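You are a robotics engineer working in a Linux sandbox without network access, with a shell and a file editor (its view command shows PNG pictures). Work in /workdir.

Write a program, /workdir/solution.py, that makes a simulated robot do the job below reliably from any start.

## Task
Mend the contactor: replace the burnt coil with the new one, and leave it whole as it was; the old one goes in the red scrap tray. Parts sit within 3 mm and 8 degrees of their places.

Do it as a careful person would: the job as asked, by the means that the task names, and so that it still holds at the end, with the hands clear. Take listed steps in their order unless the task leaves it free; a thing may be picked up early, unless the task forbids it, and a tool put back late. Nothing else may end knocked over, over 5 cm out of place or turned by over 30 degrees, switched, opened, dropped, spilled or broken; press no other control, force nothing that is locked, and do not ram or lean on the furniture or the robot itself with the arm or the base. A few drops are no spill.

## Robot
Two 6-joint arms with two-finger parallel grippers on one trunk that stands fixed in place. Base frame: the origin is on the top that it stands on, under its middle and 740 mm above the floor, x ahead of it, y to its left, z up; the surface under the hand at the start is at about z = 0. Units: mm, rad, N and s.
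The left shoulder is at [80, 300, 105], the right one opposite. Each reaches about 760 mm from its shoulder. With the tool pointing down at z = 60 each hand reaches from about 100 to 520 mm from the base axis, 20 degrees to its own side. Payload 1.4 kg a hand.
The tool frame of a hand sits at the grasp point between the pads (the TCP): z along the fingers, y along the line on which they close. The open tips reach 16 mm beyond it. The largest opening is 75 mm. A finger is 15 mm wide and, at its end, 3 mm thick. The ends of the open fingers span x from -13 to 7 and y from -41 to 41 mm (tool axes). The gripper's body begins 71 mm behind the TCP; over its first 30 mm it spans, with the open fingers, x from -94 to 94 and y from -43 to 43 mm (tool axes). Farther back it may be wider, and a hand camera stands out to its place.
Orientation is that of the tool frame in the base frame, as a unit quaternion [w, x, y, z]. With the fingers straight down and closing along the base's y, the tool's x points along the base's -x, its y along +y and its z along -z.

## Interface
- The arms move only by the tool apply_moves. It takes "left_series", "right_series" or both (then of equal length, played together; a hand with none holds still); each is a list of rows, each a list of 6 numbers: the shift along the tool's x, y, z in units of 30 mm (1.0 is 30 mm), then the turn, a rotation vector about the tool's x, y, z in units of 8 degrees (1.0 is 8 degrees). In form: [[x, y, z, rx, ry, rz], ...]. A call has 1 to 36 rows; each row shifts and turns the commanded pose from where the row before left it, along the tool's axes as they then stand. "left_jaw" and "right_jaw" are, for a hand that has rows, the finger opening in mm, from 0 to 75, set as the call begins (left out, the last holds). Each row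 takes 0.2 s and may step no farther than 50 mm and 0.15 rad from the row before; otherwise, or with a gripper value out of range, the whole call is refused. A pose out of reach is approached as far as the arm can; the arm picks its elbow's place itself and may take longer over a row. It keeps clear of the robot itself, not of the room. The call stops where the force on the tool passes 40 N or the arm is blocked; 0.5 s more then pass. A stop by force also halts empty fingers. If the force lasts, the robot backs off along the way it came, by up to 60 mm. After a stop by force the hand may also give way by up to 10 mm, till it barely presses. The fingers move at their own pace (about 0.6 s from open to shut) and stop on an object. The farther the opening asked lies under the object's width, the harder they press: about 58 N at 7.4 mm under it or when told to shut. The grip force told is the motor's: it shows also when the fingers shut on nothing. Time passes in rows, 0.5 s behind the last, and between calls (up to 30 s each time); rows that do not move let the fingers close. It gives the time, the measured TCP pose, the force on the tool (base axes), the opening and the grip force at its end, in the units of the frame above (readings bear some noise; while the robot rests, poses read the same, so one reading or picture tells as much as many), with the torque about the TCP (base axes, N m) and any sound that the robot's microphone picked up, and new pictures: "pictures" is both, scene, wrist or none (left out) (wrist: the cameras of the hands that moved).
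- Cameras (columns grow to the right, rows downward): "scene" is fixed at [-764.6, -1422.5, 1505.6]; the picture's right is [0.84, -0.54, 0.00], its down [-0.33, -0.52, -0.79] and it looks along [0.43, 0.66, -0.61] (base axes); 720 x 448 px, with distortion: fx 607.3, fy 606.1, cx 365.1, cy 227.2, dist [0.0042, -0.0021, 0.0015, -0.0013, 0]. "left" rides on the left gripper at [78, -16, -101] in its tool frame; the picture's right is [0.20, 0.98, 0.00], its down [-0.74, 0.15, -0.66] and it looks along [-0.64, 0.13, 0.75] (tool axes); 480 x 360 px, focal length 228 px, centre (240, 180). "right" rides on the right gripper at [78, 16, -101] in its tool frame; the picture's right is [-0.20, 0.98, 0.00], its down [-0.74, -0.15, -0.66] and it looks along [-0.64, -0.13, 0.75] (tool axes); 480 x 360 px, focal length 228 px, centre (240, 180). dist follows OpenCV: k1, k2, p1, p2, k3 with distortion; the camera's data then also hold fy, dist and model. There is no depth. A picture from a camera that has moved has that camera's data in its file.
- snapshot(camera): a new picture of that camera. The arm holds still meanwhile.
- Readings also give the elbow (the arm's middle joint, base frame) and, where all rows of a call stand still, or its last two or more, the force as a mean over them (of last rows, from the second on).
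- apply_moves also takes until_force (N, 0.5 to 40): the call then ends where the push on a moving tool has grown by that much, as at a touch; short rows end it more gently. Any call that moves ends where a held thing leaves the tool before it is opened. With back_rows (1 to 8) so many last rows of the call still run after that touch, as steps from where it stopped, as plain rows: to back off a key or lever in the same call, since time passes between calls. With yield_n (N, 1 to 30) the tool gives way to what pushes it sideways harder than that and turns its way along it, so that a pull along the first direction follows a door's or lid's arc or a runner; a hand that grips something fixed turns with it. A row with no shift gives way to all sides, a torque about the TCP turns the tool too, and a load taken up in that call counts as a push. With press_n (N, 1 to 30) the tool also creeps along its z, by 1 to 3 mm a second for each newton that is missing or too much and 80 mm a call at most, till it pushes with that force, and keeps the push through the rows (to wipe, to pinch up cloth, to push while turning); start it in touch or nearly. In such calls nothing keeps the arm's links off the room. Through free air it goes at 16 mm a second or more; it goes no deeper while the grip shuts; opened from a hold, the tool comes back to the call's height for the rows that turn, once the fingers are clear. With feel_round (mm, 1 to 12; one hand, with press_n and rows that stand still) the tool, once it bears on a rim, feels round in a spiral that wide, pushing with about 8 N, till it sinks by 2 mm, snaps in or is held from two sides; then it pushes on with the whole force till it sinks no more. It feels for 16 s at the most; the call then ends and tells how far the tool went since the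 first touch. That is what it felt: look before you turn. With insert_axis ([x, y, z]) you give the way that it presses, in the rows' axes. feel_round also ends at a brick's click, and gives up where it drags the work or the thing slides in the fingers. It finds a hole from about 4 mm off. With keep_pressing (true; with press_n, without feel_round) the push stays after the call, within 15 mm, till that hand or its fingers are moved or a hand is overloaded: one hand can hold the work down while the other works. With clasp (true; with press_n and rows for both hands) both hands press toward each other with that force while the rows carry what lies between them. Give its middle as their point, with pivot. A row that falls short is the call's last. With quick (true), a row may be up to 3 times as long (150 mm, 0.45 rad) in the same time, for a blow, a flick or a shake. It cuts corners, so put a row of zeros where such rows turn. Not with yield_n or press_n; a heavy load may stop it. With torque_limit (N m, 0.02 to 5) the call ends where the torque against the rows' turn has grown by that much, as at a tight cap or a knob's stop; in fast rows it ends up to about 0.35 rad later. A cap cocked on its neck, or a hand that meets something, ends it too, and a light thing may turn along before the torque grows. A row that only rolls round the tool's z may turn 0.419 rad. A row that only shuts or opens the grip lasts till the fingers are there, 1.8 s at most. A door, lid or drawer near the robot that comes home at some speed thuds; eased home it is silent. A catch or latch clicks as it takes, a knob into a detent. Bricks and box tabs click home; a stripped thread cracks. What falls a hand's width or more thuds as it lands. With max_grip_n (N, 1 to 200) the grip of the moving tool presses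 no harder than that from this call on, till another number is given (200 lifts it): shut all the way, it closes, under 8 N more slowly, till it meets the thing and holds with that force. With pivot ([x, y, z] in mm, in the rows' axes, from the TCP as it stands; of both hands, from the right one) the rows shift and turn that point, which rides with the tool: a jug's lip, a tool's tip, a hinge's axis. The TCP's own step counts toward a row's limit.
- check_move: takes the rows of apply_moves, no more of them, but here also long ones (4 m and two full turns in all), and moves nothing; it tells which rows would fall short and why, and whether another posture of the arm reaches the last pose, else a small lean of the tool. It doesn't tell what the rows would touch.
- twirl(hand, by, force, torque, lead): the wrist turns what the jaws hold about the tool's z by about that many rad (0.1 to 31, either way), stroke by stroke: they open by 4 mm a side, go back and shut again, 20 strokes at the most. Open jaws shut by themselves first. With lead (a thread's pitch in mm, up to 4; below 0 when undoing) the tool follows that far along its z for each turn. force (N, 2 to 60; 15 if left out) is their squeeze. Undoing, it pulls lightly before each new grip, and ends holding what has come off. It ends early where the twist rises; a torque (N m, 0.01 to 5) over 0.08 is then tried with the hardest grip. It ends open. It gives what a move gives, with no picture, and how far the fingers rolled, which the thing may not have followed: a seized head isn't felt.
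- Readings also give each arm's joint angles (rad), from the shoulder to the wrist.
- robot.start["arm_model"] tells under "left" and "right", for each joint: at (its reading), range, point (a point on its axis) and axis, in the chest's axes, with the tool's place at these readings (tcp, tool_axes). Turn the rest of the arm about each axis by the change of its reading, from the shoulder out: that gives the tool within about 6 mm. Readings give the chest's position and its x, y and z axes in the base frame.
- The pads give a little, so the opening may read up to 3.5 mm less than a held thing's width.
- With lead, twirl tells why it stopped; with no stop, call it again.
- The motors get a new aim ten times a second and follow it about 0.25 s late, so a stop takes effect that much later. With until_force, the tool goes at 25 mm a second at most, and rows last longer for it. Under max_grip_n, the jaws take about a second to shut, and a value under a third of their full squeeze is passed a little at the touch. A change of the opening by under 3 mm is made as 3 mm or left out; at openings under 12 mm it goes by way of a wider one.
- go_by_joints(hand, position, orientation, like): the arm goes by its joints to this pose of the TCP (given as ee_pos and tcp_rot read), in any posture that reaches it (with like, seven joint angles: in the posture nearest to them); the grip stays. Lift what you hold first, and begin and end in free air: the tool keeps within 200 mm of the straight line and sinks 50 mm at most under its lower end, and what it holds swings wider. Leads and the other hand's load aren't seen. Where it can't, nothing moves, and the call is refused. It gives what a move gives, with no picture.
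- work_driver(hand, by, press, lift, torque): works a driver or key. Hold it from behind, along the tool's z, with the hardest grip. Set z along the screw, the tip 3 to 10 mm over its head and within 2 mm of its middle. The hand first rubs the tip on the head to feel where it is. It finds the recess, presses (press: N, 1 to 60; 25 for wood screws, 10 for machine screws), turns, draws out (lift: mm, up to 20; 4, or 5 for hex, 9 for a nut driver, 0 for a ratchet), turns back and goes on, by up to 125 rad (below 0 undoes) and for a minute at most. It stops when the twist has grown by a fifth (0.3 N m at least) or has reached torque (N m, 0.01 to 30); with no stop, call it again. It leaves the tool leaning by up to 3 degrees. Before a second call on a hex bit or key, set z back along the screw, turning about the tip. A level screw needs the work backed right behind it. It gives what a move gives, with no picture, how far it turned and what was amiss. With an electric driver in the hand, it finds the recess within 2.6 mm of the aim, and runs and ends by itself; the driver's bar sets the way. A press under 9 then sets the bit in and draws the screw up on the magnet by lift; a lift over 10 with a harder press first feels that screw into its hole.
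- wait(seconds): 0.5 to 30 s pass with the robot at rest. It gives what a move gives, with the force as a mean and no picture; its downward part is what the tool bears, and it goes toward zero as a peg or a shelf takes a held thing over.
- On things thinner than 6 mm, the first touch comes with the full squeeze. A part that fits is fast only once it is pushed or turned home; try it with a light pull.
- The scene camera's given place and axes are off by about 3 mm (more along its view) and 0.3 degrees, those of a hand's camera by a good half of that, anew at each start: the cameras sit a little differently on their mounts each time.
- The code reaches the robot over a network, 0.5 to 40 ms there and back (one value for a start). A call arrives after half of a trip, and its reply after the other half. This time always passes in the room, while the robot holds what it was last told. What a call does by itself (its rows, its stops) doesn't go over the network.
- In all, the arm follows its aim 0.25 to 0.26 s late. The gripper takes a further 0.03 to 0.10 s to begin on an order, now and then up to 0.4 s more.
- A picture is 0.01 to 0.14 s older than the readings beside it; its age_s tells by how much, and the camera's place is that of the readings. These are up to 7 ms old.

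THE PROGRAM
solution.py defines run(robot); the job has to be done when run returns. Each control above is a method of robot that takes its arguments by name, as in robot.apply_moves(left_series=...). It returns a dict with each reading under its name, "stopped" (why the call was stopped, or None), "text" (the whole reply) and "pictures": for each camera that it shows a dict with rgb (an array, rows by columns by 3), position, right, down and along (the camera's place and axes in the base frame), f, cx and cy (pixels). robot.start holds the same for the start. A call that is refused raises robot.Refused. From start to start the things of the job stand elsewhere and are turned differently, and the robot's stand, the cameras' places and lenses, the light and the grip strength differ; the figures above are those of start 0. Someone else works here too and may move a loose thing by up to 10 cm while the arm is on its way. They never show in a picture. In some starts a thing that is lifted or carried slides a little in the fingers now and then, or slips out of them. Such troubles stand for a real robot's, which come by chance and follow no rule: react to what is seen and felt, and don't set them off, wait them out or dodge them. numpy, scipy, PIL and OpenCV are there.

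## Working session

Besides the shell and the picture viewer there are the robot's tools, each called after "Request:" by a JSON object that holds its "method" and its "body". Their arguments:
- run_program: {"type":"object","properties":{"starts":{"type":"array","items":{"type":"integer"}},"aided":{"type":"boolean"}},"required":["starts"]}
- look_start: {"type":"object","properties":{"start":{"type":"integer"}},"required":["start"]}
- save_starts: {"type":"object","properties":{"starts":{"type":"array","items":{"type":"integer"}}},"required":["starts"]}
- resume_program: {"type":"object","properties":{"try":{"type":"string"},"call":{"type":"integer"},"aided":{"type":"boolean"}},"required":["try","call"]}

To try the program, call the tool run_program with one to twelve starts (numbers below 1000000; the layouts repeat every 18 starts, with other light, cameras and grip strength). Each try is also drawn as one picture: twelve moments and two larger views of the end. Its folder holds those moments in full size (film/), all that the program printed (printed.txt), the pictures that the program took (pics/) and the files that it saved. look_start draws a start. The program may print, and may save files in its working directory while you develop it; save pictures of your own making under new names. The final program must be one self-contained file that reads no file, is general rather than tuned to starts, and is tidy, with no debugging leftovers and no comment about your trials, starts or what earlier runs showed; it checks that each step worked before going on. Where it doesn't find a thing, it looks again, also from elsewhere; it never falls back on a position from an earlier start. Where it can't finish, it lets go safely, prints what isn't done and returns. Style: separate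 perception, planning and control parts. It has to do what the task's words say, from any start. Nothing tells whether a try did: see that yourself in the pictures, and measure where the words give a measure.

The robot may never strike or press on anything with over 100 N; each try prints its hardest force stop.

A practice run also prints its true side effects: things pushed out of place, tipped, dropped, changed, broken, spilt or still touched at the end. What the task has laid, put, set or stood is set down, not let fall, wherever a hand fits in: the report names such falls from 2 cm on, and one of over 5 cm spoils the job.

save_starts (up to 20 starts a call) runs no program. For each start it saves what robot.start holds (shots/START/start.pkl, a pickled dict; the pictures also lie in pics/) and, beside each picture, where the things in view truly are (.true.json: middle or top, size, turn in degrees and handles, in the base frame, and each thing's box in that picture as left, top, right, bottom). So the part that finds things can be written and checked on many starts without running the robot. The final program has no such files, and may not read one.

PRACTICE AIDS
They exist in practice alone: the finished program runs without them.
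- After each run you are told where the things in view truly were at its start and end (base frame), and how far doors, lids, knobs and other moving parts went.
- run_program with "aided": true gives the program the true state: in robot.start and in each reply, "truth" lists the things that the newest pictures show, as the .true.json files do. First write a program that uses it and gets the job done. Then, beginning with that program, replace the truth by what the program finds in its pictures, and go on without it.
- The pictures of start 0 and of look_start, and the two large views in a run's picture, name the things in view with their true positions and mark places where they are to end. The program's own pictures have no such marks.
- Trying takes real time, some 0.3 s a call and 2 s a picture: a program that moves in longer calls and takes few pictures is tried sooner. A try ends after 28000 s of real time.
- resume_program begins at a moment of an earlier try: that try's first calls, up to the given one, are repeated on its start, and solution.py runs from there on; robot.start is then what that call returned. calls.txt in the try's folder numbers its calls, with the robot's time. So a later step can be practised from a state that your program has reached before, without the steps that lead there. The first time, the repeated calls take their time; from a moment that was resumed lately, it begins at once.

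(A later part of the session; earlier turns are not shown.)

View /tmp/v.png

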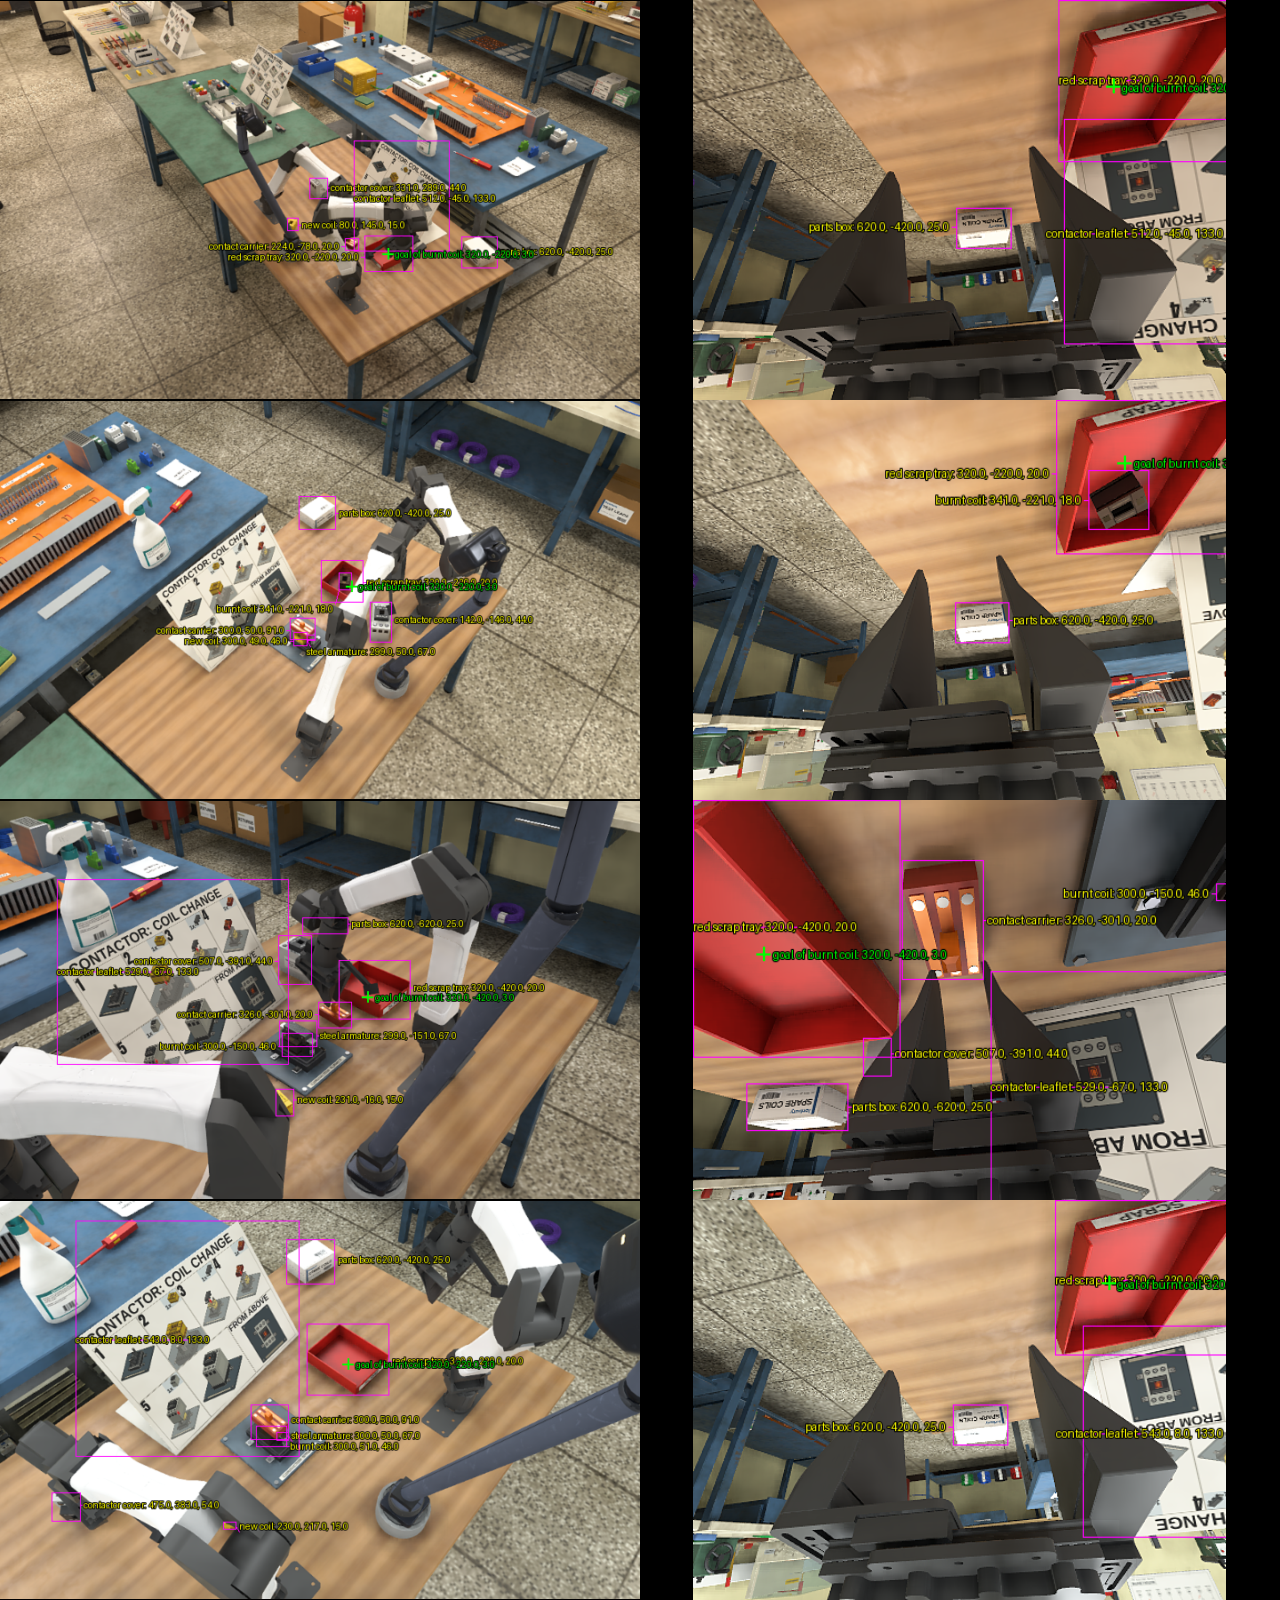

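```bash
cd /workdir && ls && ls dev src && wc -l src/*.py && cat src/1_geometry.py
```

```text
dev
pics
runs
shots
solution.py
src
start0
dev:
__pycache__
build.sh
core.py
dims.txt
exp1.py
grid.py
hooks.py
kin.py
lg
lib.py
mont.py
ov.py
probe_old.py
shim.py
show.py
tru.py
vis.py

src:
1_geometry.py
2_perception.py
3_planning.py
4_control.py
5_job.py
  391 src/1_geometry.py
  516 src/2_perception.py
  216 src/3_planning.py
  229 src/4_control.py
  262 src/5_job.py
 1614 total
"""Mend the contactor: swap its burnt coil for the new one and scrap the burnt one.

Things are found by matching their models to pictures, and the same pictures
correct the arms' readings. The file has five parts: geometry and models,
perception, planning, control, and the job. Units are mm, rad and N; a pose is
a 4 x 4 matrix, in the base frame unless another is named.
"""
from collections import namedtuple
from functools import cached_property, lru_cache
from itertools import product

import cv2
import numpy as np
from scipy.spatial import ConvexHull, cKDTree
from scipy.spatial.transform import Rotation


class Trouble(Exception):
    """A step did not work out."""


# =============================================================================
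# Geometry and models
# =============================================================================

def rot(vector):
    """Rotation matrices of rotation vectors."""
    return Rotation.from_rotvec(vector).as_matrix()


def rotvec(matrix):
    """Rotation vectors of rotation matrices."""
    return Rotation.from_matrix(matrix).as_rotvec()


def pose(rotation, position):
    """Poses from rotation matrices and positions."""
    out = np.zeros(np.shape(rotation)[:-2] + (4, 4))
    out[..., :3, :3], out[..., :3, 3], out[..., 3, 3] = rotation, position, 1
    return out


def pose_from_axes(axes, position):
    """The pose whose x, y and z lie nearest to three rounded axes."""
    u, _, v = np.linalg.svd(np.transpose(axes))
    return pose(u @ v, position)


def upright(x=0, y=0, z=0, yaw=0):
    """The pose of something that stands upright."""
    return pose(rot([0, 0, yaw]), [x, y, z])


def raised(frame, height):
    return upright(z=height) @ frame


def pointing_down(position, yaw=0, tilt=0):
    """A tool pose with the fingers down, their tips tilted forward along the heading yaw."""
    return pose(rot([0, 0, yaw]) @ rot([0, np.pi - tilt, 0]), position)


def inv(frame):
    return np.linalg.inv(frame)


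def apply(frame, points):
    """Points given in a frame, in the frame that its pose is given in."""
    return points @ np.swapaxes(frame[..., :3, :3], -1, -2) + (
        frame[:3, 3] if frame.ndim == 2 else frame[..., None, :3, 3])


def twisted(frame, twist, centre):
    """A pose turned about a centre by twist[:3] and shifted by twist[3:]."""
    turn = rot(twist[:3])
    return pose(turn, centre - turn @ centre + twist[3:]) @ frame


def twist_between(first, second, centre):
    """The twist about a centre that takes the first pose to the second."""
    change = second @ inv(first)
    return np.r_[rotvec(change[:3, :3]), apply(change, centre) - centre]


def wrap(angle):
    return (angle + np.pi) % (2 * np.pi) - np.pi


def heading(frame):
    return np.arctan2(frame[1, 0], frame[0, 0])


def rectangle(x0, x1, y0, y1):
    return [(x0, y0), (x1, y0), (x1, y1), (x0, y1)]


def polygon(x, y, radius, sides):
    angles = np.arange(sides) * 2 * np.pi / sides
    return np.c_[x + radius * np.cos(angles), y + radius * np.sin(angles)]


def cuboid(x0, x1, y0, y1, z0, z1):
    return np.array(list(product((x0, x1), (y0, y1), (z0, z1))), float)


def lattice(low, high, spacing):
    """Points that fill a box, no farther apart than the spacing."""
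    lines = [np.linspace(a, b, int(np.ceil((b - a) / spacing)) + 1) for a, b in zip(low, high)]
    return np.array(list(product(*lines)))


def hull_planes(solids):
    """The outward face planes of convex solids, padded to one length."""
    faces = [np.unique(ConvexHull(solid).equations.round(5), axis=0) for solid in solids]
    most = max(map(len, faces))
    return np.array([np.resize(face, (most, 4)) for face in faces], np.float32)


# Typical colour, and the spread of its brightness and of its hue (on a log scale).
MATERIALS = {
    'bench': ((194, 149, 108), .4, .08),
    'plate': ((106, 112, 114), .3, .045),
    'paper': ((200, 189, 172), .3, .04),
    'black': ((58, 55, 53), .5, .05),
    'steel': ((140, 135, 130), .75, .09),
    'grey': ((165, 158, 147), .3, .04),
    'red': ((135, 53, 40), .35, .15),
    'tray': ((154, 41, 34), .45, .22),
    'copper': ((205, 117, 73), .5, .22),
    'yellow': ((190, 155, 42), .4, .2),
    'burnt': ((48, 40, 34), .5, .06),
    'hole': ((22, 20, 19), .6, .06),
    'brass': ((125, 105, 55), .7, .3),
}
BENCH = 0
GLOSSY = ('steel', 'copper', 'brass')


class Shape:
    """A thing as convex solids of known materials, and the edges that show on it."""

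    def __init__(self):
        self.solids, self.materials, self.edges = [], [], []

    def solid(self, material, corners):
        self.solids.append(np.array(corners, float))
        self.materials.append(list(MATERIALS).index(material))

    def line(self, *points):
        self.edges += zip(points, points[1:])

    def prism(self, material, outline, z0, z1, show='top sides foot'):
        low, high = ([(x, y, z) for x, y in outline] for z in (z0, z1))
        self.solid(material, low + high)
        if 'top' in show:
            self.line(*high, high[0])
        if 'foot' in show:
            self.line(*low, low[0])
        if 'sides' in show:
            self.edges += zip(low, high)

    def box(self, material, x0, x1, y0, y1, z0, z1, show='top sides foot'):
        self.prism(material, rectangle(x0, x1, y0, y1), z0, z1, show)

    def patch(self, material, x0, x1, y0, y1, z):
        self.box(material, x0, x1, y0, y1, z - .5, z + .05, 'top')

    def include(self, other, height, with_edges):
        """Add another shape that sits at some height in this one."""
        self.solids += [solid + (0, 0, height) for solid in other.solids]
        self.materials += list(other.materials)
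        if with_edges:
            self.edges += list(other.edges + (0, 0, height))

    def finish(self, bulk=None):
        """Close the shape. Its bulk is the coarse outline that a hand keeps clear of."""
        self.edges = np.array(self.edges, float).reshape(-1, 2, 3)
        self.materials = np.array(self.materials)
        self.planes = hull_planes(self.solids)
        self.corners = np.vstack(self.solids)
        self.low, self.high = self.corners.min(0), self.corners.max(0)
        self.centre = (self.low + self.high) / 2
        self.bulk = hull_planes(bulk or [cuboid(*np.c_[self.low, self.high].ravel())])
        return self


# Each model has its origin under its middle. The contactor's parts are long in x.

def cover_shape():
    shape = Shape()
    shape.box('grey', -50, 50, -29, 29, 0, 72.3)
    shape.box('black', -22, 22, -22.4, 22.4, 72.3, 88.1)
    for x, (y0, y1) in product((-50.05, 50.05), ((-24, -12), (-6, 6), (12, 24))):
        shape.box('black', .98 * x, x, y0, y1, 50, 64.2, '')
        shape.line((x, y0, 50), (x, y1, 50), (x, y1, 64.2), (x, y0, 64.2), (x, y0, 50))
    return shape.finish()


def carrier_shape():
    shape = Shape()
    shape.box('red', -34, 34, -18, 18, 0, 18.6)
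    shape.box('copper', -5, 5, -5, 5, 18.6, 38.5, 'top sides')
    for y in (-12, 0, 12):
        shape.box('copper', -31.2, 31.2, y - 3.6, y + 3.6, 18.6, 19.8, 'top')
    return shape.finish()


def armature_shape():
    shape = Shape()
    shape.box('steel', -29.2, 29.2, -10, 10, 9.3, 23, 'top sides')
    shape.box('steel', -7, 7, -10, 10, 0, 9.3, 'sides foot')
    for side in (-1, 1):
        shape.box('steel', side * 29.2, side * 44, -7.1, 7.1, 9.3, 11, 'top')
        shape.box('steel', side * 20.7, side * 29.2, -10, 10, 0, 9.3, 'sides foot')
        for y in (-10, 10):
            shape.line((side * 7, y, 9.3), (side * 20.7, y, 9.3))
    return shape.finish()


def coil_shape(material, bore):
    shape = Shape()
    shape.box(material, -19, 19, -23.1, 23.1, 0, 30.1)
    shape.patch(bore, -8.6, 8.6, -11.2, 11.2, 30.1)
    for side in (-1, 1):
        shape.patch('brass', -5.8, 5.8, side * 14, side * 21, 30.1)
    return shape.finish()


def tray_shape():
    shape = Shape()
    shape.box('tray', -75, 75, -60, 60, 0, 3, 'foot')
    for side in (-1, 1):
        shape.box('tray', side * 71, side * 75, -60, 60, 3, 40, '')
        shape.box('tray', -75, 75, side * 56, side * 60, 3, 40, '')
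    rim = [(x, y, 40) for x, y in rectangle(-75, 75, -60, 60)]
    shape.line(*rim, rim[0])
    shape.edges += [((x, y, 0), (x, y, z)) for x, y, z in rim]
    return shape.finish(shape.solids)


def leaflet_shape():
    """A leaning card on a flat foot, with the boldest of its illustrations."""
    shape = Shape()
    for material, raised, outline in (
            ('paper', 0, rectangle(-210, 210, 5, 267)),
            ('black', .5, rectangle(-171, -80, 16, 106)),
            ('black', .5, ((197, 175), (157, 202), (106, 184), (145, 158))),
            ('black', .5, ((95, 46), (59, 64), (-8, 74), (-44, 60), (18, 19))),
            ('yellow', .5, rectangle(29, 73, 166, 195))):
        face = [(z * .566 - 100 - raised, y, z) for y, z in outline]
        shape.solid(material, face + [(x + 3, y, z) for x, y, z in face])
        shape.line(*face, face[0])
    shape.box('paper', -90, 96, -210, 210, 0, 3, 'top')
    return shape.finish([np.vstack(shape.solids)])


# width: across the fingers; seat: height of its foot in the contactor; grip: height of the
# grasp point over its foot; gates: heights over the seat at which it is lined up on its way in.
Part = namedtuple('Part', 'shape width seat grip gates')
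PARTS = {
    'cover': Part(cover_shape(), 58, 26, 54, (98, 47, 19)),
    'contact carrier': Part(carrier_shape(), 36, 71, 20.5, (26, 12)),
    'armature': Part(armature_shape(), 20, 55.5, 24, (26, 10)),
    'burnt coil': Part(coil_shape('burnt', 'hole'), 46, 31, 25, (46, 26)),
    'new coil': Part(coil_shape('yellow', 'brass'), 46, 31, 25, (46, 26)),
}
SHAPES = {'scrap tray': tray_shape(), 'leaflet': leaflet_shape(),
          **{name: part.shape for name, part in PARTS.items()}}
TRAY_FLOOR = 3


@lru_cache
def contactor_shape(seated):
    """The base on its plate with the named parts in it. Only fixed edges count."""
    shape = Shape()
    shape.box('plate', -83.9, 83.9, -74, 74, 0, 8.5, 'top foot')
    shape.patch('paper', -82.3, -72.3, -56, 56, 8.6)
    shape.box('black', -49.8, 49.8, -29, 29, 8.5, 25.1)
    shape.box('black', -47, 47, -26, 26, 25.1, 30, '')
    shape.box('steel', -5.6, 5.6, -8.6, 8.6, 31, 52.5, 'top')
    for i in (-1, 1):
        shape.box('steel', i * 21.1, i * 29.2, -10, 10, 31, 51.5, 'top sides')
        shape.prism('steel', polygon(i * 38, 0, 5.5, 8), 31, 64.4, 'top')
        for j in (-1, 1):
            shape.prism('steel', polygon(i * 76.1, j * 66.3, 5, 8), 8.5, 11.2, 'top')
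            shape.box('steel', i * 23.2, i * 37, j * 29, j * 44.6, 8.5, 12.3, '')
            shape.line(*[(i * x, j * y, 12.3)
                         for x, y in ((23.2, 31), (23.2, 44.6), (37, 44.6), (37, 31))])
    for name in seated:
        shape.include(PARTS[name].shape, PARTS[name].seat, name == 'cover')
    top = max(solid[:, 2].max() for solid in shape.solids)
    return shape.finish([cuboid(-84, 84, -74, 74, 0, 12), cuboid(-50, 50, -29, 29, 0, top)])


# Sections of a finger, from the tip back: z, x of its far side, y of its inner and outer side.
FINGER = ((16, -2, 0, 2), (-13, -28, 0, 7), (-50, -58, 2, 24), (-72, -58, 2, 27))


@lru_cache
def gripper_shape(opening):
    """The gripper in the tool frame."""
    shape = Shape()
    for side in (-1, 1):
        sections = [[(x, side * (opening / 2 + y), z) for x in (far, 7) for y in (inner, outer)]
                    for z, far, inner, outer in FINGER]
        for first, second in zip(sections, sections[1:]):
            shape.solid('black', first + second)
    shape.box('black', -90, 8, -46, 46, -101, -64, '')
    return shape.finish(shape.solids)


def links_shape(links):
    """Round links, each given by its two ends and its radius."""
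    shape = Shape()
    for start, end, radius in links:
        along = np.subtract(end, start) / np.linalg.norm(np.subtract(end, start))
        across = np.linalg.svd(along[None])[2][1:]
        ring = polygon(0, 0, radius, 8) @ across
        shape.solid('black', np.r_[ring + start, ring + end])
    return shape.finish(shape.solids)


MAST = links_shape([((0, 0, 0), (0, 0, 50), 47), ((0, 0, 50), (0, 0, 90), 36),
                    ((0, 0, 85), (-165, 0, 541), 21), ((-165, 0, 541), (-165, 0, 660), 23),
                    ((-121, -68, 661), (-121, 68, 661), 36)])

# A shape at a pose, and by how much it may reach beyond its model.
Body = namedtuple('Body', 'shape pose slack', defaults=(np.eye(4), 1.))

HANDS = {'left': 1, 'right': -1}
JOINTS = [0, 1, 3, 4, 5, 6]


class Kinematics:
    """One arm's joints and tool pose. Every method also takes arrays of postures or poses."""

    def __init__(self, start, side):
        model, chest = start['arm_model'][side], np.array(start['chest position'])
        self.home, self.limits, points, axes = (
            np.array(model[key], float)[JOINTS] for key in ('at', 'range', 'point', 'axis'))
        self.points = points + chest
        self.axes = axes / np.linalg.norm(axes, axis=1, keepdims=True)
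        self.home_tool = pose_from_axes(model['tool_axes'], model['tcp'] + chest)
        self.foot = self.points[0] * (1, 1, 0)

    def chain(self, joints):
        """The tool pose, and a point and the direction of each joint's axis."""
        turn = rot((self.axes * (joints - self.home)[..., None]).reshape(-1, 3))
        turn = turn.reshape(np.shape(joints) + (3, 3))
        links = pose(turn, self.points - (turn @ self.points[..., None])[..., 0])
        for i in range(1, 6):
            links[..., i, :, :] = links[..., i - 1, :, :] @ links[..., i, :, :]
        points = (links[..., :3, :3] @ self.points[..., None])[..., 0] + links[..., :3, 3]
        axes = (links[..., :3, :3] @ self.axes[..., None])[..., 0]
        return links[..., 5, :, :] @ self.home_tool, points, axes

    def tool(self, joints):
        return self.chain(joints)[0]

    def solve(self, target):
        """The joints for a tool pose, and their room to the limits (negative: out of reach)."""
        targets = target.reshape(-1, 4, 4)
        joints = np.tile(self.home, (len(targets), 1))
        joints[:, 0] = np.arctan2(*(targets[:, :3, 3] - self.foot)[:, 1::-1].T)
        todo = np.arange(len(targets))
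        for _ in range(25):
            tool, points, axes = self.chain(joints[todo])
            turn = rotvec(targets[todo, :3, :3] @ tool[:, :3, :3].transpose(0, 2, 1))
            error = np.c_[targets[todo, :3, 3] - tool[:, :3, 3], 200 * turn]
            effect = np.concatenate([np.cross(axes, tool[:, None, :3, 3] - points), 200 * axes], 2)
            step = np.linalg.solve(effect @ effect.transpose(0, 2, 1) + 25 * np.eye(6),
                                   effect @ error[..., None])[..., 0]
            joints[todo] += step / np.maximum(1, 2 * np.abs(step).max(1, keepdims=True))
            todo = todo[np.linalg.norm(error, axis=1) > .1]
            if not len(todo):
                break
        room = self.room(joints)
        room[todo] = -1
        return joints.reshape(target.shape[:-2] + (6,)), room.reshape(target.shape[:-2])

    def room(self, joints):
        return np.minimum(joints - self.limits[:, 0], self.limits[:, 1] - joints).min(-1)

    def links(self, joints):
        """The arm from its foot to the gripper, as one shape."""
        tool, (_, shoulder, elbow, wrist, _, _), _ = self.chain(joints)
        return links_shape([(self.foot, shoulder + (0, 0, 30), 45),
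                            (shoulder, elbow + .15 * (elbow - shoulder), 43),
                            (elbow + .15 * (elbow - wrist), wrist + .12 * (wrist - elbow), 46),
                            (wrist, apply(tool, np.array([-44, 0, -90])), 45),
                            (*apply(tool, np.array([[0, 0, -115], [98, 0, -105]])), 24)])
```

```bash
cd /workdir && cat src/2_perception.py
```

```text
# =============================================================================
# Perception
# =============================================================================

def tone(rgb):
    """Colours as brightness and two hues, on a log scale where lighting only adds."""
    level = np.log(np.asarray(rgb, np.float32) + 15)
    red, green, blue = np.moveaxis(level, -1, 0)
    return np.stack([level.mean(-1), red - green, blue - green], -1)


TONES = tone([colour for colour, _, _ in MATERIALS.values()])
TONE_SPREADS = np.array([(light, hue, hue) for _, light, hue in MATERIALS.values()], np.float32)
GLARE = np.array([.45 if name in GLOSSY else .1 for name in MATERIALS], np.float32)[:, None, None]

# pose: where the model fits; quality: share of its edges that the picture shows;
# information: inverse covariance of a twist about the model's centre; support: edge points used.
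Match = namedtuple('Match', 'pose quality information support')


def reported_camera(picture):
    return pose_from_axes([picture[k] for k in ('right', 'down', 'along')], picture['position'])


def scatter(turn, shift, axes=np.eye(3)):
    """The covariance of a twist with these spreads about and along some axes."""
    frame = np.kron(np.eye(2), axes)
    spread = np.r_[np.broadcast_to(turn, 3), np.broadcast_to(shift, 3)]
    return frame @ np.diag(spread ** 2.) @ frame.T


def about(centre):
    """The matrix that restates a twist about the origin as one about a centre."""
    return np.block([[np.eye(3), np.zeros((3, 3))], [np.cross(centre, np.eye(3)), np.eye(3)]])


class View:
    """A picture, the pose of its camera, and the robot's parts that may block it."""

    def __init__(self, picture, camera, blockers, doubt=np.zeros((6, 6))):
        self.camera, self.blockers = camera, blockers
        self.doubt = doubt      # covariance of the camera's pose, as a twist about the origin
        self.anchored = False   # whether that pose has been corrected by this very picture
        self.focal = np.array([picture['f'], picture.get('fy', picture['f'])])
        self.middle = np.array([picture['cx'], picture['cy']]) - .5
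        self.size = np.array(picture['rgb'].shape[1::-1])
        image = np.asarray(picture['rgb'], np.float32)
        if picture.get('dist') is not None:
            lens = np.r_[np.c_[np.diag(self.focal), self.middle], [[0, 0, 1]]]
            image = cv2.undistort(image, lens, np.array(picture['dist'], float))
        self.image = cv2.GaussianBlur(image, (0, 0), .6)

    def doubt_at(self, point):
        """How far off a thing at a point may seem, for the camera's pose not being known."""
        return about(point) @ self.doubt @ about(point).T

    def project(self, points):
        """Pixels and depths of points."""
        local = (points - self.camera[:3, 3]) @ self.camera[:3, :3]
        pixels = local[..., :2] / np.maximum(local[..., 2:], 1) * self.focal + self.middle
        return pixels, local[..., 2]

    def rays(self, pixels):
        plane = (pixels - self.middle) / self.focal
        return np.c_[plane, np.ones(len(plane))] @ self.camera[:3, :3].T

    def inside(self, pixels):
        return ((pixels > 2) & (pixels < self.size - 3)).all(-1)

    def colours(self, pixels):
        where = pixels.astype(np.float32)
        return cv2.remap(self.image, where[..., 0], where[..., 1], cv2.INTER_CUBIC,
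                         borderMode=cv2.BORDER_REPLICATE).clip(0)

    def entries(self, rays, body):
        """For each solid of a body and each ray: at how many ray lengths it enters, or inf."""
        eye = apply(inv(body.pose), self.camera[:3, 3]).astype(np.float32)
        planes = body.shape.planes.transpose(1, 0, 2)
        height = np.float32(body.slack) - planes[..., :3] @ eye - planes[..., 3]
        slope = planes[..., :3] @ (rays @ body.pose[:3, :3]).astype(np.float32).T
        reach = height[..., None] / np.where(np.abs(slope) < 1e-9, np.float32(1e-9), slope)
        enter = np.where(slope < 0, reach, 0).max(0)
        leave = np.where(slope >= 0, reach, np.inf).min(0)
        return np.where(enter < leave, enter, np.inf)

    def cast(self, rays, bodies):
        """Depth and material of what rays meet of some bodies: inf and the bench if nothing."""
        depths = np.vstack([np.full(len(rays), np.inf)]
                           + [self.entries(rays, body._replace(slack=0)) for body in bodies])
        materials = np.concatenate([[BENCH]] + [body.shape.materials for body in bodies])
        return depths.min(0), materials[depths.argmin(0)]

    def sees(self, points, others):
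        """Which points lie in the picture with nothing in front of them."""
        pixels, depth = self.project(points)
        seen = (depth > 20) & self.inside(pixels)
        for body in [*others, *self.blockers]:
            seen[seen] = (self.entries(points[seen] - self.camera[:3, 3], body) >= 1).all(0)
        return seen

    def blocked(self, others):
        """A mask of the pixels that the robot or some other bodies cover."""
        pixels = np.mgrid[2:self.size[0]:4, 2:self.size[1]:4].T
        rays = self.rays(pixels.reshape(-1, 2))
        covered = np.zeros(len(rays), bool)
        for body in [*others, *self.blockers]:
            covered |= np.isfinite(self.entries(rays, body)).any(0)
        mask = covered.reshape(pixels.shape[:2]).astype(np.uint8)
        return cv2.resize(mask, tuple(self.size), interpolation=cv2.INTER_NEAREST) > 0

    def lighting(self):
        """The picture's brightness and colour cast, told by how the bench looks in it."""
        pixels = np.mgrid[2:self.size[0]:4, 2:self.size[1]:4].T.reshape(-1, 2)
        rays = self.rays(pixels)
        ground = self.camera[:3, 3] + rays * self.camera[2, 3] / np.maximum(-rays[:, 2:], 1e-3)
        near = (np.abs(ground[:, :2] - (250, 0)) < (300, 500)).all(1)
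        tones = tone(self.image[pixels[near, 1], pixels[near, 0]]) - TONES[BENCH]
        cast = np.zeros(3)
        for spread in ((.5, .08, .1), (.4, .05, .07), (.3, .04, .05)):
            weight = np.exp(-.5 * (((tones - cast) / spread) ** 2).sum(1))
            cast = weight @ tones / (weight.sum() + 10)
        return cast.astype(np.float32)

    @cached_property
    def odds(self):
        """Per material and pixel, the log odds that the pixel shows that material."""
        tones = tone(self.image) - self.lighting()
        density = np.array([np.exp(-.5 * (((tones - mean) / spread) ** 2).sum(-1)) / spread.prod()
                            for mean, spread in zip(TONES, TONE_SPREADS)])
        return np.log((1 - GLARE) * density / (.5 * density[BENCH] + 3) + GLARE).clip(max=2.5)


def edge_points(view, shape, frame, others):
    """Points on a model's visible edges, with normals, weights and the materials beside them."""
    ends = apply(frame, shape.edges)
    span = np.linalg.norm(np.diff(view.project(ends)[0], axis=1)[:, 0], axis=1)
    counts = np.clip(np.round((span - 1.5) / 2.5), 0, 150).astype(int)
    edge = np.repeat(np.arange(len(ends)), counts)
    rank = np.arange(len(edge)) - np.repeat(np.cumsum(counts) - counts, counts)
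    along = ends[edge, 1] - ends[edge, 0]
    points = ends[edge, 0] + along * ((rank + .8) / (counts[edge] + .6))[:, None]
    seen = view.sees(points, [Body(shape, frame, -.25), *others])
    points, along, edge = points[seen], along[seen], edge[seen]
    pixels = view.project(points)[0]
    tangents = view.project(points + .01 * along)[0] - pixels
    normals = tangents[:, ::-1] * (-1, 1) / np.linalg.norm(tangents, axis=1, keepdims=True)

    # Edges that run side by side in the picture blur together, so they count for less.
    weights = np.ones(len(points))
    i, j = cKDTree(pixels).query_pairs(2.8, output_type='ndarray').T
    gap = np.abs(((pixels[i] - pixels[j]) * normals[i]).sum(1))
    parallel = np.abs((normals[i] * normals[j]).sum(1)) > .9
    crowded = (edge[i] != edge[j]) & parallel & (gap > .4) & (gap < 2.2)
    weights[i[crowded]] = weights[j[crowded]] = .25

    beside = np.r_[pixels - 1.3 * normals, pixels + 1.3 * normals]
    sides = view.cast(view.rays(beside), [Body(shape, frame), *others, *view.blockers])[1]
    return points, normals, weights, sides.reshape(2, -1)


def edge_evidence(view, pixels, normals, sides, reach):
    """Offsets along the normals at which the picture has an edge, and how well each one fits."""
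    steps = np.arange(-reach - 2, reach + 2.01, .5)
    across = pixels[:, None] + steps[:, None] * normals[:, None]
    tangents = (normals[:, ::-1] * (1, -1))[:, None]
    profile = sum(view.colours(across + k * tangents) for k in (-1.2, 0, 1.2)) / 3
    slope = np.linalg.norm(profile[:, 4:-2] - profile[:, 2:-4], axis=2)
    before, peak, after = slope[:, :-2], slope[:, 1:-1], slope[:, 2:]
    bend = np.minimum(before - 2 * peak + after, -1e-6)
    offsets = steps[4:-4] + np.clip(.25 * (before - after) / bend, -.3, .3)
    strength = ((peak >= after) & (peak > before)) * peak ** 2 / (peak ** 2 + 64)

    tones = tone(profile)
    jump = tones[:, 7:-1] - tones[:, 1:-7]
    expected = (TONES[sides[1]] - TONES[sides[0]])[:, None]
    spread = np.hypot(*TONE_SPREADS[sides])[:, None] * (1, .8, .8) + .15 * np.abs(expected)
    jump, expected = jump / spread, expected / spread
    scale = np.clip((jump * expected).sum(2) / ((expected ** 2).sum(2) + 1e-6), .6, 1.2)
    likeness = np.exp(-.5 * ((jump - scale[..., None] * expected) ** 2).sum(2))
    unknown_ground = np.where((sides == BENCH).any(0), .2, .05)[:, None]
    return offsets, strength * np.minimum(1, unknown_ground + 1.5 * likeness)


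def fit(view, shape, guess, doubt, others=(), reaches=(4, 2.5, 1.5), twist=np.zeros(6)):
    """Pull a model from a guess, known with some doubt, onto the picture's edges."""
    centre, prior = apply(guess, shape.centre), inv(doubt)
    for reach in reaches:
        frame = twisted(guess, twist, centre)
        points, normals, weights, sides = edge_points(view, shape, frame, others)
        if len(points) < 10:
            return Match(guess, 0., np.zeros((6, 6)), 0.)
        model, pixels = apply(inv(frame), points), view.project(points)[0]
        offsets, evidence = edge_evidence(view, pixels, normals, sides, reach)
        for blur in reach * np.array([.5, .45, .4, .3, .25, .25]):
            points = apply(twisted(guess, twist, centre), model)
            moved, depth = view.project(points)
            misses = offsets - ((moved - pixels) * normals).sum(1, keepdims=True)
            votes = evidence * np.exp(-.5 * (misses / blur) ** 2)
            best = np.arange(len(points)), votes.argmax(1)
            trust = weights * votes[best] * evidence[best] / (votes.sum(1) + .15)
            trust /= (2.5 * blur) ** 2
            slope = np.c_[normals * view.focal, -(normals * (moved - view.middle)).sum(1)]
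            slope = slope / depth[:, None] @ view.camera[:3, :3].T
            jacobian = np.c_[np.cross(points - centre - twist[3:], slope), slope]
            information = jacobian.T @ (jacobian * trust[:, None])
            step = np.linalg.solve(information + prior,
                                   jacobian.T @ (trust * misses[best]) - prior @ twist)
            twist = np.r_[rotvec(rot(step[:3]) @ rot(twist[:3])), twist[3:] + step[3:]]
    shown = (evidence * np.exp(-.5 * (misses / .7) ** 2)).max(1)
    return Match(twisted(guess, twist, centre), weights @ shown / weights.sum(),
                 information, weights.sum())


def track(view, shape, guess, doubt, others=(), tries=8):
    """Fit a model from its guessed pose and from some poses round it, and keep the best."""
    twists = np.random.default_rng(0).multivariate_normal(np.zeros(6), doubt, tries)
    matches = [fit(view, shape, guess, doubt, others, twist=twist)
               for twist in [np.zeros(6), *twists]]
    centre = apply(guess, shape.centre)

    def merit(match):
        twist = twist_between(guess, match.pose, centre)
        return match.quality - .004 * twist @ np.linalg.solve(doubt, twist)

    return max(matches, key=merit)


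class ColourMatcher:
    """Rates places of a model by the colours that one view has there."""

    def __init__(self, view, shape, others):
        self.view, self.shape = view, shape
        self.odds = np.pad(view.odds * ~view.blocked(others), ((0, 0), (1, 1), (1, 1)))
        side = int(np.clip((shape.high - shape.low).max() / 15, 14, 28))
        self.cells = np.argwhere(np.ones((side, side)))

    def rate(self, frame, shifts):
        """Mean log odds of the model at a pose, moved by each of some small shifts."""
        eye = self.view.camera[:3, 3]
        sight = apply(frame, self.shape.centre) - eye
        across = np.linalg.svd(sight[None])[2][1:]
        corners = apply(frame, self.shape.corners) - eye
        outline = corners @ across.T / np.maximum(corners @ sight / (sight @ sight), .3)[:, None]
        spots = (self.cells / self.cells.max() * 1.2 - .1) * np.ptp(outline, axis=0)
        rays = sight + (outline.min(0) + spots) @ across
        depth, materials = self.view.cast(rays, [Body(self.shape, frame)])
        hit = np.isfinite(depth)
        if not hit.any():
            return np.zeros(len(shifts))
        gap, nearest = cKDTree(self.cells[hit]).query(self.cells)
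        points, rim = eye + rays * depth[hit][nearest, None], ~hit & (gap < 1.5)
        main = np.full(rim.sum(), np.bincount(materials[hit]).argmax())
        spill = self._odds_at(points[rim], main, shifts).clip(0).sum(0) / max(rim.sum(), 1)
        return self._odds_at(points[hit], materials[hit], shifts).mean(0) - spill / 2

    def _odds_at(self, points, materials, shifts):
        pixels, depth = self.view.project(points + shifts[:, None])
        column, row = np.clip(pixels + 1.5, 0, self.view.size + 1).astype(int).T
        return self.odds[materials[:, None], row, column] * (depth.T > 1)


def grid(step, reach):
    """Level shifts on a square grid, up to so many steps each way."""
    line = np.arange(-reach, reach + 1) * step
    return np.array([(x, y, 0) for x in line for y in line])


def search(views, shape, middle, radius, stances, others=(), count=6, hints=()):
    """The places within a radius where a model's colours fit best, as (score, pose).

    The stances are the poses about the origin in which the thing may stand or lie.
    Hints are poses that are rated and given in any case."""
    matchers = [ColourMatcher(view, shape, others) for view in views]
    middle, size = np.array([*middle[:2], 0]), (shape.high - shape.low).max()
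    step = min(size / 10, 18)
    distance = min(np.linalg.norm(view.camera[:3, 3] - middle) for view in views)
    reach = int(np.ceil(min(max(distance / 8, size / 6, 35), radius) / step))
    tile, shifts, found = (2 * reach + 1) * step, grid(step, reach), []
    for centre in middle + grid(tile, int(radius / tile + .5)):
        near = shifts[np.linalg.norm(centre + shifts - middle, axis=1) <= radius]
        facing = [matcher for matcher in matchers if matcher.view.sees(
            centre + grid((tile + size) / 6, 3) + (0, 0, 20), ()).any()]
        for stance in stances if len(near) and facing else ():
            score = sum(matcher.rate(upright(*centre) @ stance, near) for matcher in facing)
            found.append((score.max(), upright(*centre + near[score.argmax()]) @ stance))

    places = [(sum(matcher.rate(hint, np.zeros((1, 3)))[0] for matcher in matchers), hint)
              for hint in hints]
    shifts = grid(step / 3, 3)
    for _, frame in sorted(found, key=lambda item: -item[0])[:count]:
        trials = [twisted(frame, np.array([0, 0, turn, 0, 0, 0]), apply(frame, shape.centre))
                  for turn in np.radians([-8, -4, 0, 4, 8])]
        score = sum(np.array([matcher.rate(trial, shifts) for trial in trials])
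                    for matcher in matchers)
        turn, shift = np.unravel_index(score.argmax(), score.shape)
        places.append((score.max(), upright(*shifts[shift]) @ trials[turn]))
    return places


class Sighting(namedtuple('Sighting', 'score match view')):
    """A place where a model fits, with the scores of its colours and of its edges."""

    @property
    def sureness(self):
        return self.match.quality * self.match.support / (self.match.support + 30)

    @property
    def merit(self):
        return min(self.score, 2.5) + 6 * self.sureness


def locate(views, shape, middle, radius, stances, others=(), ground=(), hints=()):
    """Find a thing by its colours, then by its edges. None if it does not show."""
    sightings = []
    for score, frame in search(views, shape, middle, radius, stances, others, hints=hints):
        for view in views if score > -.5 else ():
            doubt = scatter((.006, .006, .12), (12, 12, 1.5)) + view.doubt_at(frame[:3, 3])
            match = fit(view, shape, frame, doubt, [*others, *ground], (6, 4, 2.5, 1.5))
            sightings.append(Sighting(score, match, view))
    return max(sightings, default=None, key=lambda sighting: sighting.merit)


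def turns(degrees, base=np.eye(4)):
    """Stances made by turning one stance about the vertical."""
    return [upright(yaw=yaw) @ base for yaw in np.radians(degrees)]


class Calibration:
    """A Kalman filter for the contactor's place and the errors of the joints and cameras.

    The contactor is fixed to the bench, so each picture of it tells where that camera is."""

    CONTACTOR = slice(0, 3)
    CAMERA = {'scene': slice(3, 9), 'left': slice(9, 15), 'right': slice(15, 21)}
    ARM = {'left': slice(21, 27), 'right': slice(27, 33)}

    def __init__(self):
        mount, arm = [.004] * 3 + [1.5] * 3, [.022, .012, .016, .025, .03, .045]
        spreads = [.2, 30, 30] + [.006] * 3 + [4] * 3 + 2 * mount + 2 * arm
        self.state, self.covariance = np.zeros(33), np.diag(np.square(spreads))

    @property
    def contactor(self):
        yaw, x, y = self.state[self.CONTACTOR]
        return upright(x, y, 0, yaw)

    def put_contactor(self, frame):
        self.state[self.CONTACTOR] = heading(frame), *frame[:2, 3]

    def joint_errors(self, side):
        return self.state[self.ARM[side]]

    def loosen(self, side, travel):
        """Play and sag change the joints' errors, the more the farther they have turned."""
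        index = np.r_[self.ARM[side]]
        self.covariance[index, index] += (.001 + .003 * np.minimum(travel / .1, 1)) ** 2

    def camera(self, name, nominal, arm=None):
        """A camera's true pose, and the twist about the origin that each unknown gives it."""
        effect, frame = np.zeros((6, 33)), nominal
        if arm is not None:
            tool, points, axes = arm
            effect[:, self.ARM[name]] = np.c_[axes, np.cross(points, axes)].T
            frame = tool @ nominal
        effect[:, self.CAMERA[name]] = about(-frame[:3, 3]) @ np.kron(np.eye(2), frame[:3, :3])
        return frame @ twisted(np.eye(4), self.state[self.CAMERA[name]], np.zeros(3)), effect

    def seeming(self, effect, centre):
        """The twist about a centre by which each unknown seems to move the contactor."""
        jacobian = -about(centre) @ effect
        jacobian[2:5, self.CONTACTOR] += np.eye(3)
        return jacobian

    def update(self, jacobian, twist, information):
        """Take in that the contactor was seen off its place. Tells whether that is believable."""
        noise = inv(information + inv(scatter(1, 300))) * 2 + scatter(.0008, .12)
        expected = jacobian @ self.covariance @ jacobian.T + noise
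        if twist @ np.linalg.solve(expected, twist) > 80:
            return False
        gain = self.covariance @ jacobian.T @ inv(expected)
        self.state += gain @ twist
        self.covariance -= gain @ expected @ gain.T
        return True


class World:
    """What is where, as far as the pictures have shown."""

    def __init__(self):
        self.calibration = Calibration()
        self.contactor_found = False
        self.seated = ('burnt coil', 'armature', 'contact carrier', 'cover')
        self.loose = {}

    def seat(self, name):
        return raised(self.calibration.contactor, PARTS[name].seat)

    def pose(self, name):
        return self.seat(name) if name in self.seated else self.loose[name]

    def lift_out(self, name):
        self.seated = tuple(part for part in self.seated if part != name)
        self.loose.pop(name, None)

    def contactor(self, but=None):
        seated = tuple(part for part in self.seated if part != but)
        return Body(contactor_shape(seated), self.calibration.contactor, .8)

    def bodies(self, *but):
        """All known things, but for the named ones."""
        bodies = [Body(SHAPES[name], frame, 8 if name == 'leaflet' else 2)
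                  for name, frame in self.loose.items() if name not in but]
        if self.contactor_found and 'contactor' not in but:
            bodies.append(self.contactor(*set(but) & set(self.seated)))
        return bodies


class Eyes:
    """Takes pictures and keeps the world up to date with them."""

    def __init__(self, robot, world, hands):
        self.robot, self.world, self.hands = robot, world, hands
        self.calibration = world.calibration

    def view(self, name, picture=None):
        """A camera's view, its pose corrected by the contactor wherever that shows."""
        if picture is None:
            picture = self.robot.snapshot(camera=name)['pictures'][name]
        view, effect = self._view(name, picture)
        if self.world.contactor_found and self._calibrate(view, effect):
            view, _ = self._view(name, picture)
            view.anchored = True
        return view

    def _view(self, name, picture):
        own = self.hands.get(name)
        if own is None:
            camera, effect = self.calibration.camera(name, reported_camera(picture))
        else:
            camera, effect = self.calibration.camera(name, own.mount, own.arm.chain(own.joints))
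        blockers = [Body(MAST)]
        for hand in self.hands.values():
            blockers += hand.bodies(2)[1:] if hand is own else hand.bodies(4)
        view = View(picture, camera, blockers, effect @ self.calibration.covariance @ effect.T)
        return view, effect

    def _calibrate(self, view, effect):
        shape, frame, _ = self.world.contactor()
        centre, others = apply(frame, shape.centre), self.world.bodies('contactor')
        jacobian = self.calibration.seeming(effect, centre)
        doubt = jacobian @ self.calibration.covariance @ jacobian.T + scatter(.003, .7)
        blur = np.sqrt(np.trace(doubt[3:, 3:])) * view.focal[0] / max(view.project(centre)[1], 90)
        if blur < 5:
            match = track(view, shape, frame, 2 * doubt, others, 2)
        else:
            match = track(view, shape, frame, 2 * doubt, others, 8)
            stances = turns((-6, 0, 6), upright(yaw=heading(frame)))
            for _, place in search([view], shape, centre, 60, stances, others, 3):
                twist = twist_between(frame, place, centre)
                rival = fit(view, shape, frame, 2 * doubt, others, (8, 6, 4, 2.5, 1.5), twist)
                match = max(match, rival, key=lambda m: m.quality)
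        return (match.quality > .42 and match.support > 50 and self.calibration.update(
            jacobian, twist_between(frame, match.pose, centre), match.information))

    def find_contactor(self, views):
        sighting = locate(views, self.world.contactor().shape, (270, 0), 380,
                          turns(range(-90, 91, 15)), self.world.bodies())
        if sighting and sighting.score > .4 and sighting.match.quality > .45:
            self.calibration.put_contactor(sighting.match.pose)
            self.world.contactor_found = True
        return self.world.contactor_found

    def find_leaflet(self, views):
        sighting = locate(views, SHAPES['leaflet'], (480, 0), 330, turns(range(-63, 64, 9)))
        if sighting and sighting.score > .5 and sighting.match.quality > .4:
            self.world.loose['leaflet'] = sighting.match.pose
        return 'leaflet' in self.world.loose

    def find(self, name, views, middle, radius, stances=None, on=(), least=2.4):
        """Look for a loose thing round a point, and note its place. Tells whether it shows."""
        known = self.world.loose.get(name)
        sighting = locate(views, SHAPES[name], middle, radius, stances or turns(range(0, 180, 15)),
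                          self.world.bodies(name, *on),
                          [Body(SHAPES[thing], self.world.pose(thing), 0) for thing in on],
                          [] if known is None else [known])
        if not (sighting and sighting.merit > least and sighting.match.quality > .3):
            return False
        frame = sighting.match.pose
        if known is not None and abs(wrap(heading(frame) - heading(known))) > np.pi / 2:
            frame = frame @ upright(yaw=np.pi)
        self.world.loose[name] = frame
        return True

    def find_again(self, name, view, on=()):
        """Look for a loose thing where it was, then as far round as it may have been moved."""
        known = self.world.loose[name]
        stances = turns((-12, 0, 12), pose(known[:3, :3], (0, 0, known[2, 3] if on else 0)))
        return (self.find(name, [view], known[:3, 3], 25, stances, on, 3.9)
                or self.find(name, [view], known[:3, 3], 160, on=on))

    def measure_seated(self, name, view):
        """Where a part sits in the contactor."""
        others = self.world.bodies(name)
        return track(view, SHAPES[name], self.world.seat(name), scatter(.02, 1.5), others)

    def measure_held(self, hand, view):
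        """Update where the held part is in the fingers. Tells how well it shows."""
        tool = hand.pose
        doubt = scatter((.012, .05, .012), (2.5, 1.5, 2.5), tool[:3, :3])
        view.blockers = [body for body in view.blockers if body.shape is not SHAPES[hand.load]]
        match = track(view, SHAPES[hand.load], tool @ hand.load_pose, doubt, self.world.bodies())
        if match.quality > .25:
            hand.load_pose = inv(tool) @ match.pose
        return match.quality
```

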